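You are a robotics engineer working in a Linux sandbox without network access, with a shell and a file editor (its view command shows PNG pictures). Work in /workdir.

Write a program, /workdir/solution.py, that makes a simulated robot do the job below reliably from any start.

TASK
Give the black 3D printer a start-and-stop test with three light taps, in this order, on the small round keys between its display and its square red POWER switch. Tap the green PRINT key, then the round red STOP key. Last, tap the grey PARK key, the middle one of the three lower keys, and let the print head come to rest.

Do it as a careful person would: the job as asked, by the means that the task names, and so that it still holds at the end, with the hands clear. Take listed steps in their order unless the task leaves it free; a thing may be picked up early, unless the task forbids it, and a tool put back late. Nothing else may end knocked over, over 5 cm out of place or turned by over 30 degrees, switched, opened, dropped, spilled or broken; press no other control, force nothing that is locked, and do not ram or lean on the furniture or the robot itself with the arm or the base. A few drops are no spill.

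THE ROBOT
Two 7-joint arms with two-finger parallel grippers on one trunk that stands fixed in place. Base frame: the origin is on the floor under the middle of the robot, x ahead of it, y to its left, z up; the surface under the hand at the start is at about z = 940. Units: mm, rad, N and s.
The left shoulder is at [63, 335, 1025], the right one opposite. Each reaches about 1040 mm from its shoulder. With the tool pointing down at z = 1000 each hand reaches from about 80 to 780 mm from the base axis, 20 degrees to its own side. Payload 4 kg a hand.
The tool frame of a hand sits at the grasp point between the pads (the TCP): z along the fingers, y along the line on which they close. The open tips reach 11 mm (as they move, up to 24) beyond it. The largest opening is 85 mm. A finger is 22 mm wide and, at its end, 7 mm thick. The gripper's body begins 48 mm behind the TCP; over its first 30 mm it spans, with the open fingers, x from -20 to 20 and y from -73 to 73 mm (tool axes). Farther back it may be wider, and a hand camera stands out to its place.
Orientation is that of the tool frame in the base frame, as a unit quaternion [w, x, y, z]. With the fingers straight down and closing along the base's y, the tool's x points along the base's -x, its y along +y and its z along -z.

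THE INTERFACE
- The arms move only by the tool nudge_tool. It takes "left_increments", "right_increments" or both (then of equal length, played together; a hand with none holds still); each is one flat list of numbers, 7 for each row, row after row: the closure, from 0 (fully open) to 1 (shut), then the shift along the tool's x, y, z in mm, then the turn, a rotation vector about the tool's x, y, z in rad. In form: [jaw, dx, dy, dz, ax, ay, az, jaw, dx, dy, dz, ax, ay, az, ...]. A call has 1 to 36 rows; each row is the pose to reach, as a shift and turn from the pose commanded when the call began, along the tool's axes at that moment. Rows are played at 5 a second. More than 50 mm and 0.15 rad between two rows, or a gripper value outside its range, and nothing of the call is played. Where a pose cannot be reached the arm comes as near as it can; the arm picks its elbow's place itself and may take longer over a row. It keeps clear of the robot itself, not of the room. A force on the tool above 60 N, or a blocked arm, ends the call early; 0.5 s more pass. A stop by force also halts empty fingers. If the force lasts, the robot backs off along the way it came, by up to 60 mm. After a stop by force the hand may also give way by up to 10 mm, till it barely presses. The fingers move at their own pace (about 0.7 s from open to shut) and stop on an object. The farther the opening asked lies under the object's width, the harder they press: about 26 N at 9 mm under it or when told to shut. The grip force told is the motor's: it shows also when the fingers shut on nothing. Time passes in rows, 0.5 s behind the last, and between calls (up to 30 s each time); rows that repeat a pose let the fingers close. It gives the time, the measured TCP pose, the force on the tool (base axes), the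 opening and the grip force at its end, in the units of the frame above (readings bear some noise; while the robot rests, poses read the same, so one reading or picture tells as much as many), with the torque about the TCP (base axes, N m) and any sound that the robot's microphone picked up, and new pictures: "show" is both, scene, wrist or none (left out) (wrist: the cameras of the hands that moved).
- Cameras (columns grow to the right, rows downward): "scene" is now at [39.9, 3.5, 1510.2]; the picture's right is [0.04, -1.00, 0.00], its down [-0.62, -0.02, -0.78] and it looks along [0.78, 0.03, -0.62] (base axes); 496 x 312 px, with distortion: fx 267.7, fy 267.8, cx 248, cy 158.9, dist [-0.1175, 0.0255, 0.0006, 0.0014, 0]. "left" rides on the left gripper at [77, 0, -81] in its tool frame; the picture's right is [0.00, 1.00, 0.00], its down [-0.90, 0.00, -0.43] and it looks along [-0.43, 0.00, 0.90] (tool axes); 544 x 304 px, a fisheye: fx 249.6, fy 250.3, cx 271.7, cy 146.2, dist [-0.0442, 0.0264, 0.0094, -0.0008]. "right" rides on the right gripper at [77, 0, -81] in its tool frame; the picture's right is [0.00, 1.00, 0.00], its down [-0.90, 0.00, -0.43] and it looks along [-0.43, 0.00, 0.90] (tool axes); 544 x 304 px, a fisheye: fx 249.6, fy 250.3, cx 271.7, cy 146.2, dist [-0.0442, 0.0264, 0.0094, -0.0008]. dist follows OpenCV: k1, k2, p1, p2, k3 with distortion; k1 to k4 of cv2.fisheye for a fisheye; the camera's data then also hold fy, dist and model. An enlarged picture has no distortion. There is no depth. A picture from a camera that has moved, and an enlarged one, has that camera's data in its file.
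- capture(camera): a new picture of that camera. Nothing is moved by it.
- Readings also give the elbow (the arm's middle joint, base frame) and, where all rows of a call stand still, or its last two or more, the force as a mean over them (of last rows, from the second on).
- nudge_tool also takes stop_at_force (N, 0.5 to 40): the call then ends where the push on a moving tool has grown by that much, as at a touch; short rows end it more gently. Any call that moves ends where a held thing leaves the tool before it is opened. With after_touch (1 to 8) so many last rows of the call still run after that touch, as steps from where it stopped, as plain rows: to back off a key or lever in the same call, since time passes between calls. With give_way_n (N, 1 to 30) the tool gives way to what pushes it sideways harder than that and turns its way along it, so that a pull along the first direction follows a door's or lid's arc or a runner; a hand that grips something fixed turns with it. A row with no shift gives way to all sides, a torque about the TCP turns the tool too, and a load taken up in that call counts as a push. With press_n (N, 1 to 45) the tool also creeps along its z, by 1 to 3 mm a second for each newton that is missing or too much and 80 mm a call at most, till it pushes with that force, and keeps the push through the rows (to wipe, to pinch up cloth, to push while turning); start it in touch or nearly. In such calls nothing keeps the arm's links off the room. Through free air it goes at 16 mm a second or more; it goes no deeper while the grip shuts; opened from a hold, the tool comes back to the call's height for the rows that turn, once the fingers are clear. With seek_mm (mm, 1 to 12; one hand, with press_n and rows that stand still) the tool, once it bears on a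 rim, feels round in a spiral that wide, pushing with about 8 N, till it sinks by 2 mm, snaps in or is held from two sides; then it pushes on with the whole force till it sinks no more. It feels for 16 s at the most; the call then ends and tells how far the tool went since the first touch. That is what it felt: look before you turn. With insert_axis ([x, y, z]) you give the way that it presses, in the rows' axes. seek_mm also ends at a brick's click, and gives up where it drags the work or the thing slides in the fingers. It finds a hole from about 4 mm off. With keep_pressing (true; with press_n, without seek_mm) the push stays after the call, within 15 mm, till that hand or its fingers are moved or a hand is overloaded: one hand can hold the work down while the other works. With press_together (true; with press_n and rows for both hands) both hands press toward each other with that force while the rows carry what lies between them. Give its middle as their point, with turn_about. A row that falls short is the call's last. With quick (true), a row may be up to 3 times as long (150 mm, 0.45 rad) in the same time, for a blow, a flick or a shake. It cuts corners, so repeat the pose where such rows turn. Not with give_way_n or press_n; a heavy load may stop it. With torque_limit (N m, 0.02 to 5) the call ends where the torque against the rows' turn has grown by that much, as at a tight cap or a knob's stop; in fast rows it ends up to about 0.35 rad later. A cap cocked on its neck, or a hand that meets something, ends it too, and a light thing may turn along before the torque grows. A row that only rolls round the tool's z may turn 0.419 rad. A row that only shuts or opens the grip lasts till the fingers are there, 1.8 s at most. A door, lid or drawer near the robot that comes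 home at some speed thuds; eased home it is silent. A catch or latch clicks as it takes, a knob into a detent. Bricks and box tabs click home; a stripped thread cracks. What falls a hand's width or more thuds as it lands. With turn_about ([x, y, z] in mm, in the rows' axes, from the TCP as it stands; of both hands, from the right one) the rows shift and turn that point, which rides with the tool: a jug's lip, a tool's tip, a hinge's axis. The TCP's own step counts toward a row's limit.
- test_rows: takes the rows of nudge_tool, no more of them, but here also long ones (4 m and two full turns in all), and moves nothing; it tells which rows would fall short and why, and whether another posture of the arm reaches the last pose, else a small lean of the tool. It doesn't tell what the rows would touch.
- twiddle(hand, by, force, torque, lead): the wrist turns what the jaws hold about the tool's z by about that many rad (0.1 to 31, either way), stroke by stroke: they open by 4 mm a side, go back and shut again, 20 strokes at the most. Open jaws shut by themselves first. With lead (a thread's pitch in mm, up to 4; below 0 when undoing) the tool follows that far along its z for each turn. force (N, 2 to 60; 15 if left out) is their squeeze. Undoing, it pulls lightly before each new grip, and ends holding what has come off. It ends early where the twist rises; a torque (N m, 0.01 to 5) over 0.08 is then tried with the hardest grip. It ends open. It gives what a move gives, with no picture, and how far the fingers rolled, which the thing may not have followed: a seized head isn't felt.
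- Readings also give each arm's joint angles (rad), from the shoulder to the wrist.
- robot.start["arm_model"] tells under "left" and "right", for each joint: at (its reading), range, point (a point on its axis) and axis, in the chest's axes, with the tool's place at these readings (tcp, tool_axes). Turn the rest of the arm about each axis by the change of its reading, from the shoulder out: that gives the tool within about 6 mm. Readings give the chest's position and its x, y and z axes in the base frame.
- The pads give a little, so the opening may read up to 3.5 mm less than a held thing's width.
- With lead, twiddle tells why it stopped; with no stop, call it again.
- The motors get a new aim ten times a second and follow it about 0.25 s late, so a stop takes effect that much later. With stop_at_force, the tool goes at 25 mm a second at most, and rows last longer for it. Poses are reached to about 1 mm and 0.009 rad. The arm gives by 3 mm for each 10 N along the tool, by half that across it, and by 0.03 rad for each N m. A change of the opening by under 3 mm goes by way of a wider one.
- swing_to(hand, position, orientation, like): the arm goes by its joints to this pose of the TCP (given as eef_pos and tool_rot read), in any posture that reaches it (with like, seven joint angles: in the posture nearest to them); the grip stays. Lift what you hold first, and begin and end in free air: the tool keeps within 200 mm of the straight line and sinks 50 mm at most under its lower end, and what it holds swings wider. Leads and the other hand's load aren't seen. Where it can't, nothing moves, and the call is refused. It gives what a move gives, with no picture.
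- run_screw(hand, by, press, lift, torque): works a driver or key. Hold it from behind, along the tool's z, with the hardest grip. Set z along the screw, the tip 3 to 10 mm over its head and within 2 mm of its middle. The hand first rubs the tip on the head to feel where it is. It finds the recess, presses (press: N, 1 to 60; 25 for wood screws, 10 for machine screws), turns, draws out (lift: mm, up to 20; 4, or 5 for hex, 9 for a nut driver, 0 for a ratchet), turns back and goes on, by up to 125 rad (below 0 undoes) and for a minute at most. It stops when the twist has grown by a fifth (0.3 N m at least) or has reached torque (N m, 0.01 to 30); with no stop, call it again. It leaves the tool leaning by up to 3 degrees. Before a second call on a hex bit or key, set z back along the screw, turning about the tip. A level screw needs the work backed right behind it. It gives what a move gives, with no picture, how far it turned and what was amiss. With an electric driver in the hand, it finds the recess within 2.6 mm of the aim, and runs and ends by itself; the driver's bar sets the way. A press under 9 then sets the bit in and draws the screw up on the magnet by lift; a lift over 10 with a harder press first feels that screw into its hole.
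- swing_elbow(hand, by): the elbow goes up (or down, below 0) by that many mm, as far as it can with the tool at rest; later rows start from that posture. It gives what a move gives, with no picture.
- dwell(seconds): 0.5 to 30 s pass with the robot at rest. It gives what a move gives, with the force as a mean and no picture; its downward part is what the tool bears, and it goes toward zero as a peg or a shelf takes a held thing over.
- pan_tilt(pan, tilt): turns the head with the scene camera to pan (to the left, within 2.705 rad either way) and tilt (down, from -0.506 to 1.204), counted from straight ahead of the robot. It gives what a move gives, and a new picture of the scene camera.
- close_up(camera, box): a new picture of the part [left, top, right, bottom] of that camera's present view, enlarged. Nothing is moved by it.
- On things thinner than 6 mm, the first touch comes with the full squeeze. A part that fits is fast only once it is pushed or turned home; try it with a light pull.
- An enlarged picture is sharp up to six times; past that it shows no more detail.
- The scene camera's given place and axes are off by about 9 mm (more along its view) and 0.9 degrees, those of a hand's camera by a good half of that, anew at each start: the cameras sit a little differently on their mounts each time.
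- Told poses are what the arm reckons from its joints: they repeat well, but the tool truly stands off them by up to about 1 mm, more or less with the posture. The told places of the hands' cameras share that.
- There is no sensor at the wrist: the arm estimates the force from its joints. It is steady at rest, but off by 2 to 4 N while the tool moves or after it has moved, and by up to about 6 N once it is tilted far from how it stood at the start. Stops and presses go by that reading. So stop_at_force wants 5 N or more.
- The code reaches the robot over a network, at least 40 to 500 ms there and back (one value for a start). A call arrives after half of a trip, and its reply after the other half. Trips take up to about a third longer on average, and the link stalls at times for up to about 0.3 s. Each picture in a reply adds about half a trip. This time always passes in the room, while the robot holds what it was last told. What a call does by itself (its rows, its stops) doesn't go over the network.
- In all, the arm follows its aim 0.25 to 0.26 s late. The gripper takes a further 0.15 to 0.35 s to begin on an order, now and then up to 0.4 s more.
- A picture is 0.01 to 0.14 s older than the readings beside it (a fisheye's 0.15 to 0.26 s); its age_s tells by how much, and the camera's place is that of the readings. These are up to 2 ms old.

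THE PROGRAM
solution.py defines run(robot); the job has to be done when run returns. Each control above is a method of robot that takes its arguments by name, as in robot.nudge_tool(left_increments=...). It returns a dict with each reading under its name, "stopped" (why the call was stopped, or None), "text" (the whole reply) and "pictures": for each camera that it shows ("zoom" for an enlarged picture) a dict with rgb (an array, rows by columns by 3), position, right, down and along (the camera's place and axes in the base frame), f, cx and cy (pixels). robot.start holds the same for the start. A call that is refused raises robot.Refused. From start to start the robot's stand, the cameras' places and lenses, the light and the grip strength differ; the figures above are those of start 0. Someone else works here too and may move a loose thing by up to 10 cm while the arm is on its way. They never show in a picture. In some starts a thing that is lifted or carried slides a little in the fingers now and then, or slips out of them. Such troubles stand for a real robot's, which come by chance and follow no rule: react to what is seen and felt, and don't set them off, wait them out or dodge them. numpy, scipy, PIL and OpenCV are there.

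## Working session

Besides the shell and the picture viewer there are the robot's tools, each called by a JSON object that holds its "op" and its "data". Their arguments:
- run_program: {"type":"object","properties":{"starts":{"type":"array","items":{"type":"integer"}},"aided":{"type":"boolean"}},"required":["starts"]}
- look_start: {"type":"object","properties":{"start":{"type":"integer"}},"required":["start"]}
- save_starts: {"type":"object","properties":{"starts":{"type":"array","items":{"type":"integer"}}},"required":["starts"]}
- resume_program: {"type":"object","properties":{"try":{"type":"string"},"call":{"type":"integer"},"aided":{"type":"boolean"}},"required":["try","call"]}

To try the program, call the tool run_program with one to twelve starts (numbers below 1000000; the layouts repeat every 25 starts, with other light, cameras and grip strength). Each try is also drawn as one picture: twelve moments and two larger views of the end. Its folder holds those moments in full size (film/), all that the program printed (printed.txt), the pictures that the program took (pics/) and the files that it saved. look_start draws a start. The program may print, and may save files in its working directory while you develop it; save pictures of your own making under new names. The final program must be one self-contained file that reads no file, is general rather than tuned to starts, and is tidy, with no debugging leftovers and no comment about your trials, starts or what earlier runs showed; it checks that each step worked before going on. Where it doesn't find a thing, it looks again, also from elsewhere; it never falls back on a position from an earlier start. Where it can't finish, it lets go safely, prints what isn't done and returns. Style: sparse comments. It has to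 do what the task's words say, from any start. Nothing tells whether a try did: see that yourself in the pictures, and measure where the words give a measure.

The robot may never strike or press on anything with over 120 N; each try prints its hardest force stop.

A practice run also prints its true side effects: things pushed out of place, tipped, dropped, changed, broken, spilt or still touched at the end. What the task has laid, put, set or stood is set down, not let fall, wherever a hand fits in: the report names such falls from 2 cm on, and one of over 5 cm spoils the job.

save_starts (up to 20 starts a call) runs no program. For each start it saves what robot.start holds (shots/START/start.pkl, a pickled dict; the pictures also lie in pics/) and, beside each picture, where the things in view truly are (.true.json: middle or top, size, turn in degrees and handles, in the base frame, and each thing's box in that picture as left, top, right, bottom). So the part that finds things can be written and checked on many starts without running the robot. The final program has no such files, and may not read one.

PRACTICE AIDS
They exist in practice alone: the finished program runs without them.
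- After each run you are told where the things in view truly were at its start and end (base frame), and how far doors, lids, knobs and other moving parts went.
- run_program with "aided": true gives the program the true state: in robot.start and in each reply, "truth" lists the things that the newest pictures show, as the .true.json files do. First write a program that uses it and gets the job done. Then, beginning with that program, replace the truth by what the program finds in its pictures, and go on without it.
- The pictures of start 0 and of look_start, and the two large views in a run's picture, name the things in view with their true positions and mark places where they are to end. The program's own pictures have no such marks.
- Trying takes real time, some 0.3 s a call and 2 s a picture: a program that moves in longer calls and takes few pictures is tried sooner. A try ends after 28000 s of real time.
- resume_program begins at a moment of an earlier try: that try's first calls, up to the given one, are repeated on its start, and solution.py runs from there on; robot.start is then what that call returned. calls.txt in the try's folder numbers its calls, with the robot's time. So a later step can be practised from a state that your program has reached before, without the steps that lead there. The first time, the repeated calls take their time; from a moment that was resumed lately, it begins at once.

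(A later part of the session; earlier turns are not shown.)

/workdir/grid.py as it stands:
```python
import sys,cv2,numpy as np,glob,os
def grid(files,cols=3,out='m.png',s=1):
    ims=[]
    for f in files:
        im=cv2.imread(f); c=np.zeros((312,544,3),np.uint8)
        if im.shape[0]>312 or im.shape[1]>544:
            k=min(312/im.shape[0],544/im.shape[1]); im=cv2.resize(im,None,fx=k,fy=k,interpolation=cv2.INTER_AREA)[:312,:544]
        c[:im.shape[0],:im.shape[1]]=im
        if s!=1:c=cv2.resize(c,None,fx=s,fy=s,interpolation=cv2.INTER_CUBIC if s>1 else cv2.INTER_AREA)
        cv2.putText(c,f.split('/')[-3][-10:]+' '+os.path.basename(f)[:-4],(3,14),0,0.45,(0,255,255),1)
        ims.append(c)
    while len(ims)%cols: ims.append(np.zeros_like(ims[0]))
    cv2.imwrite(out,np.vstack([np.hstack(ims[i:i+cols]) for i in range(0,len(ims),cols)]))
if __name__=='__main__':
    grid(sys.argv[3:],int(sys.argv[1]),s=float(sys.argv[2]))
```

View /workdir/m.png

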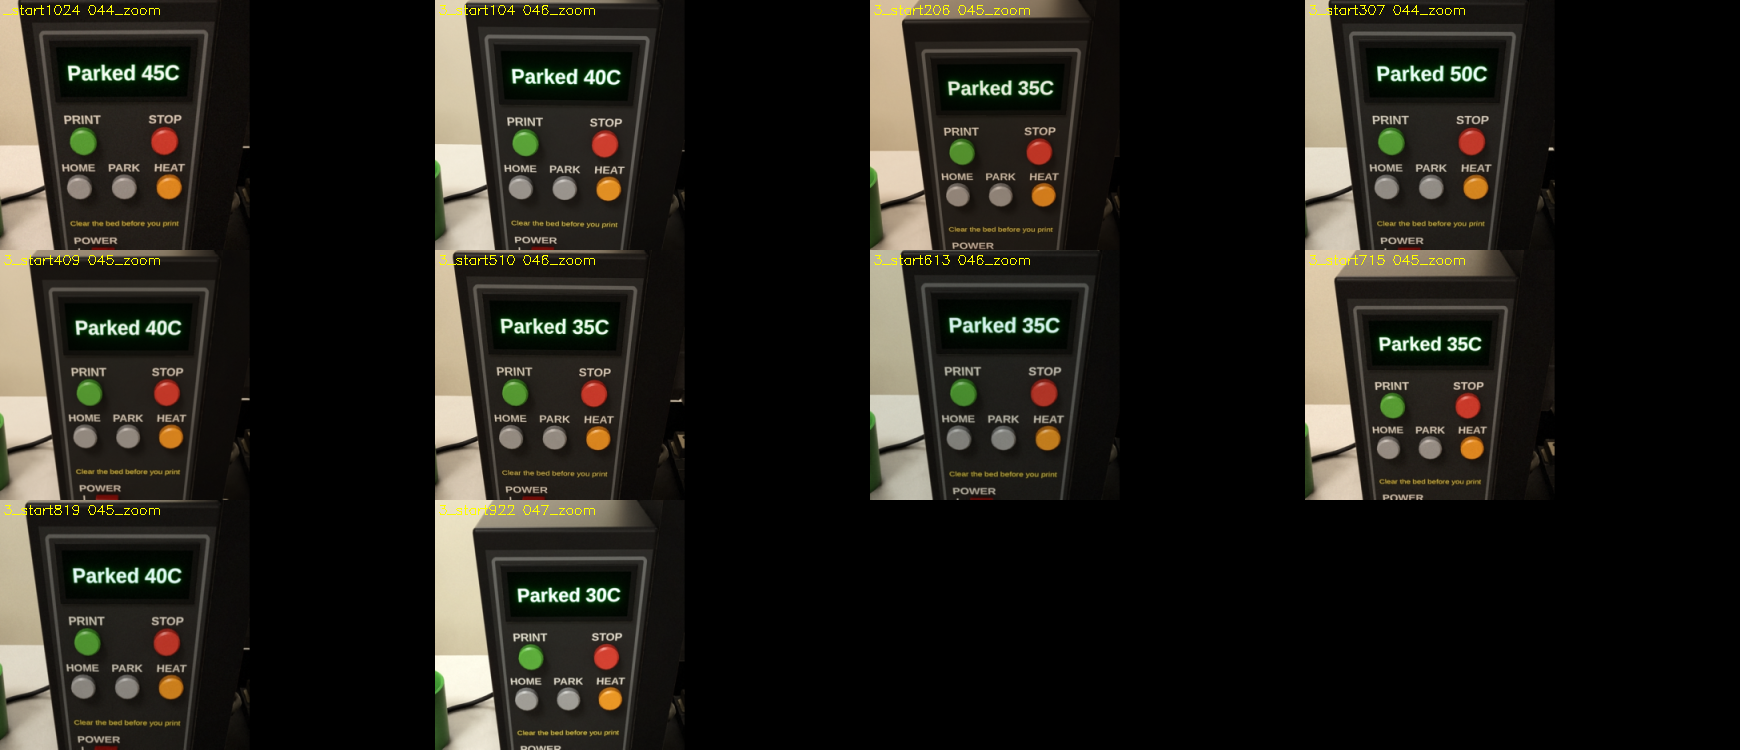

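View /workdir/runs/013_start922/film.png

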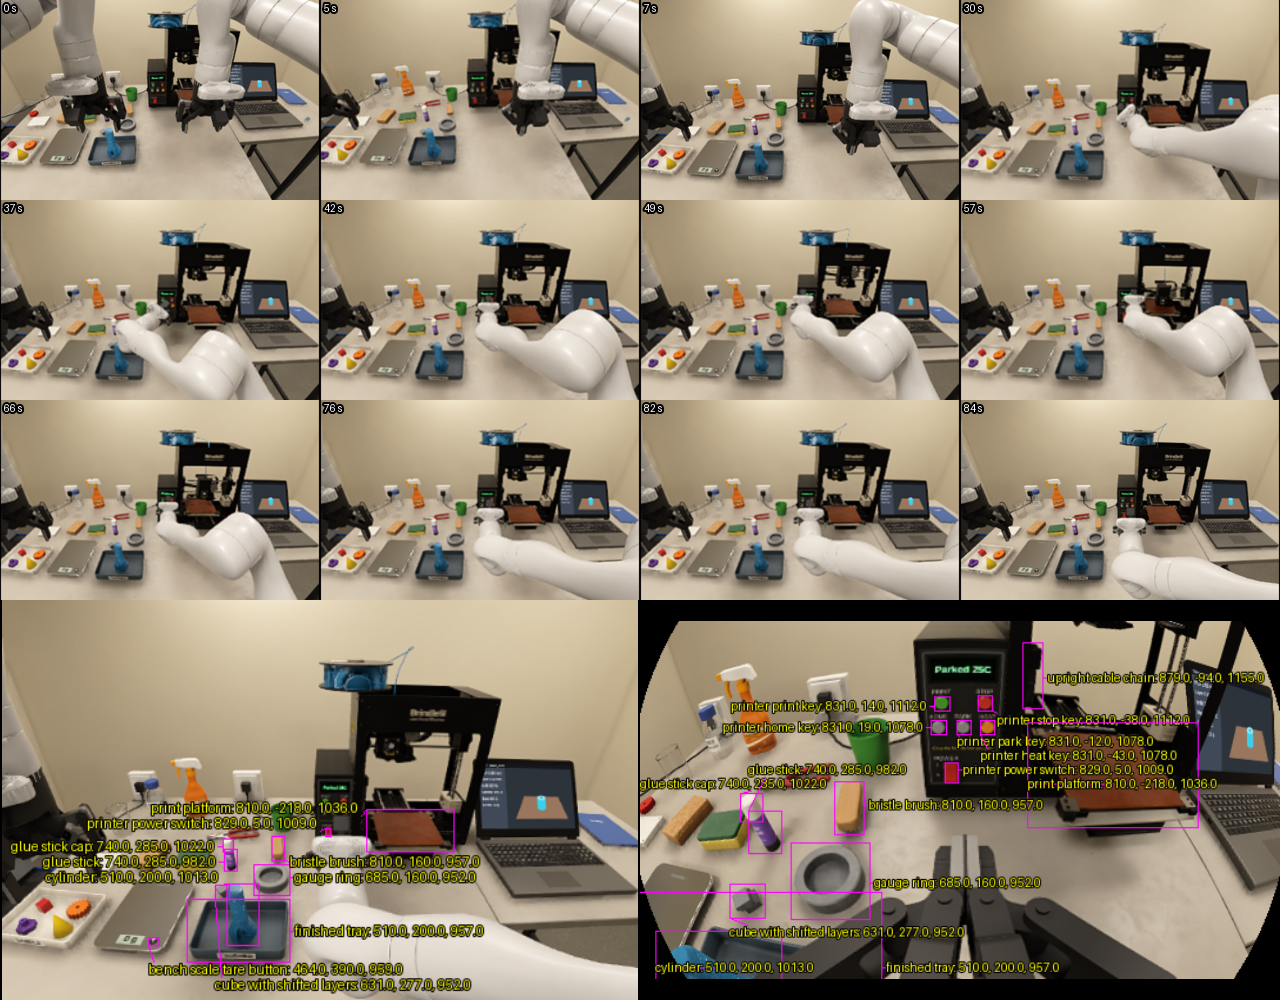

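```bash
cd /workdir && python3 grid.py 4 0.8 $(for d in runs/013_start*; do ls $d/pics/*zoom.png | tail -1; done) && for d in runs/013_start*; do cmp $d/solution.py solution.py && echo "$d same program"; done
```

```text
runs/013_start1024 same program
runs/013_start104 same program
runs/013_start206 same program
runs/013_start307 same program
runs/013_start409 same program
runs/013_start510 same program
runs/013_start613 same program
runs/013_start715 same program
runs/013_start819 same program
runs/013_start922 same program
```

View /workdir/m.png

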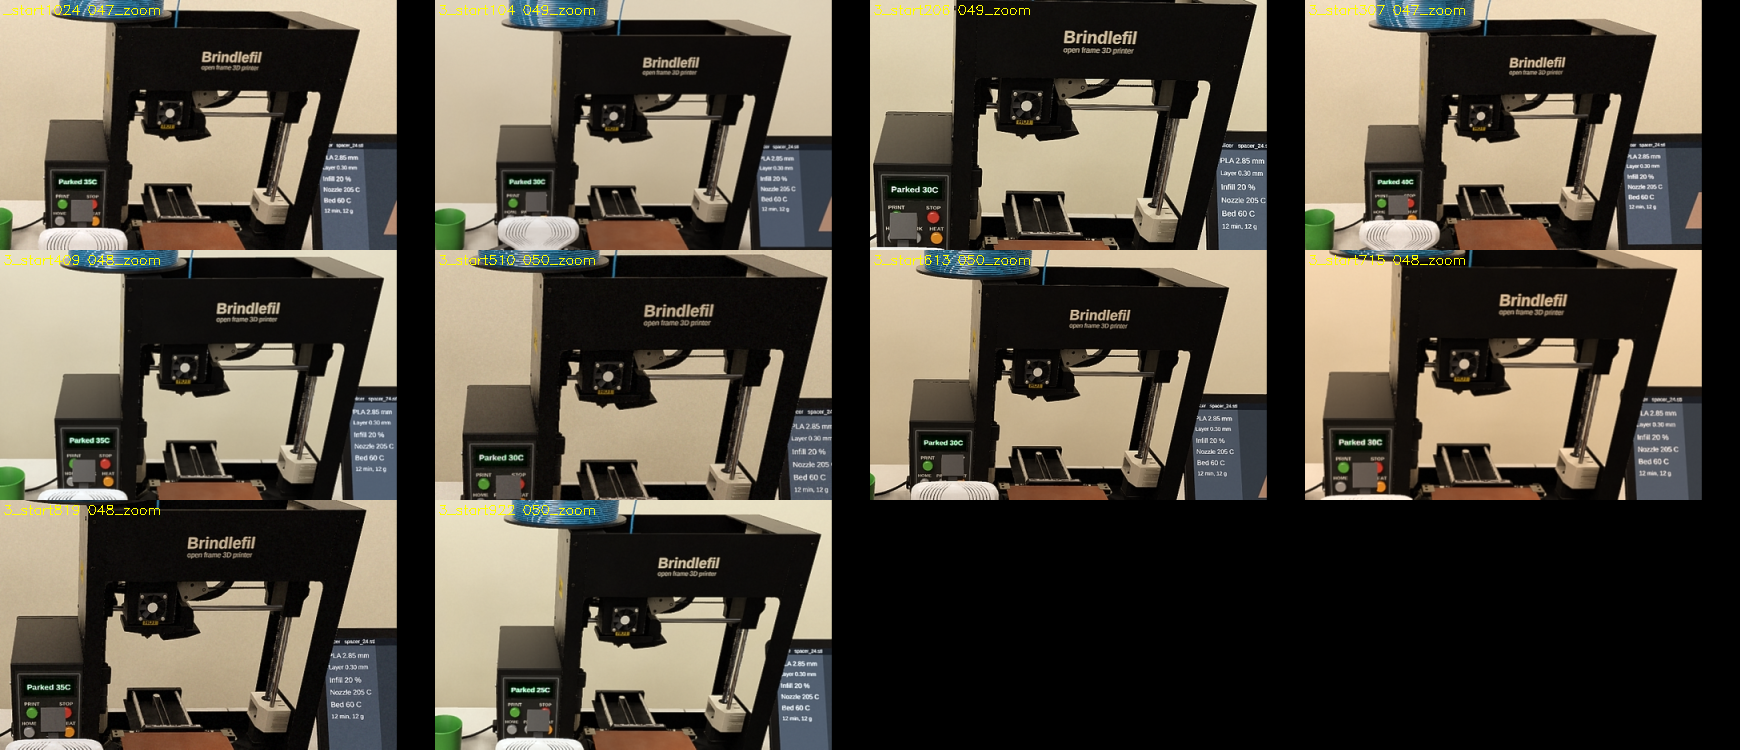

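```bash
cd /workdir && ls runs/013_start922/film && python3 - <<'E'
import cv2,glob,numpy as np
fs=sorted(glob.glob('runs/013_start922/film/*.png'))
ims=[]
for f in (fs[3],fs[-1]):
    im=cv2.imread(f); h,w=im.shape[:2]; print(f,im.shape)
    c=im[int(h*.4):int(h*.72),int(w*.5):int(w*.78)]
    ims.append(cv2.resize(c,(700,500),interpolation=cv2.INTER_CUBIC))
cv2.imwrite('bed922.png',np.hstack(ims))
E
```

```text
00_0s.png
01_5s.png
02_7s.png
03_30s.png
04_37s.png
05_42s.png
06_49s.png
07_57s.png
08_66s.png
09_76s.png
10_82s.png
11_84s.png
runs/013_start922/film/03_30s.png (400, 640, 3)
runs/013_start922/film/11_84s.png (400, 640, 3)
```

View /workdir/bed922.png

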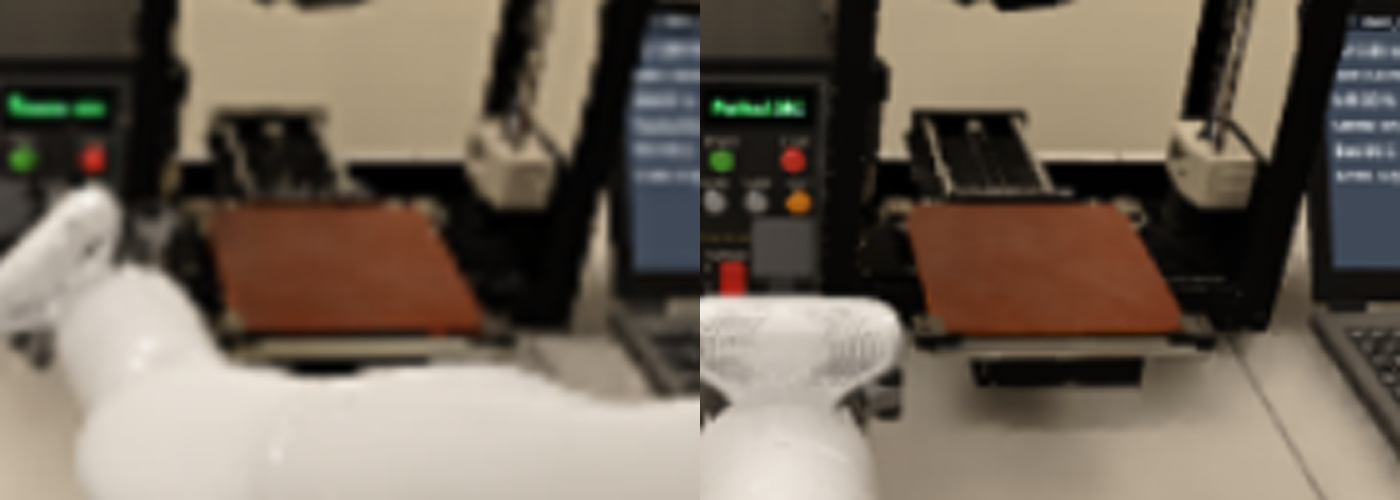

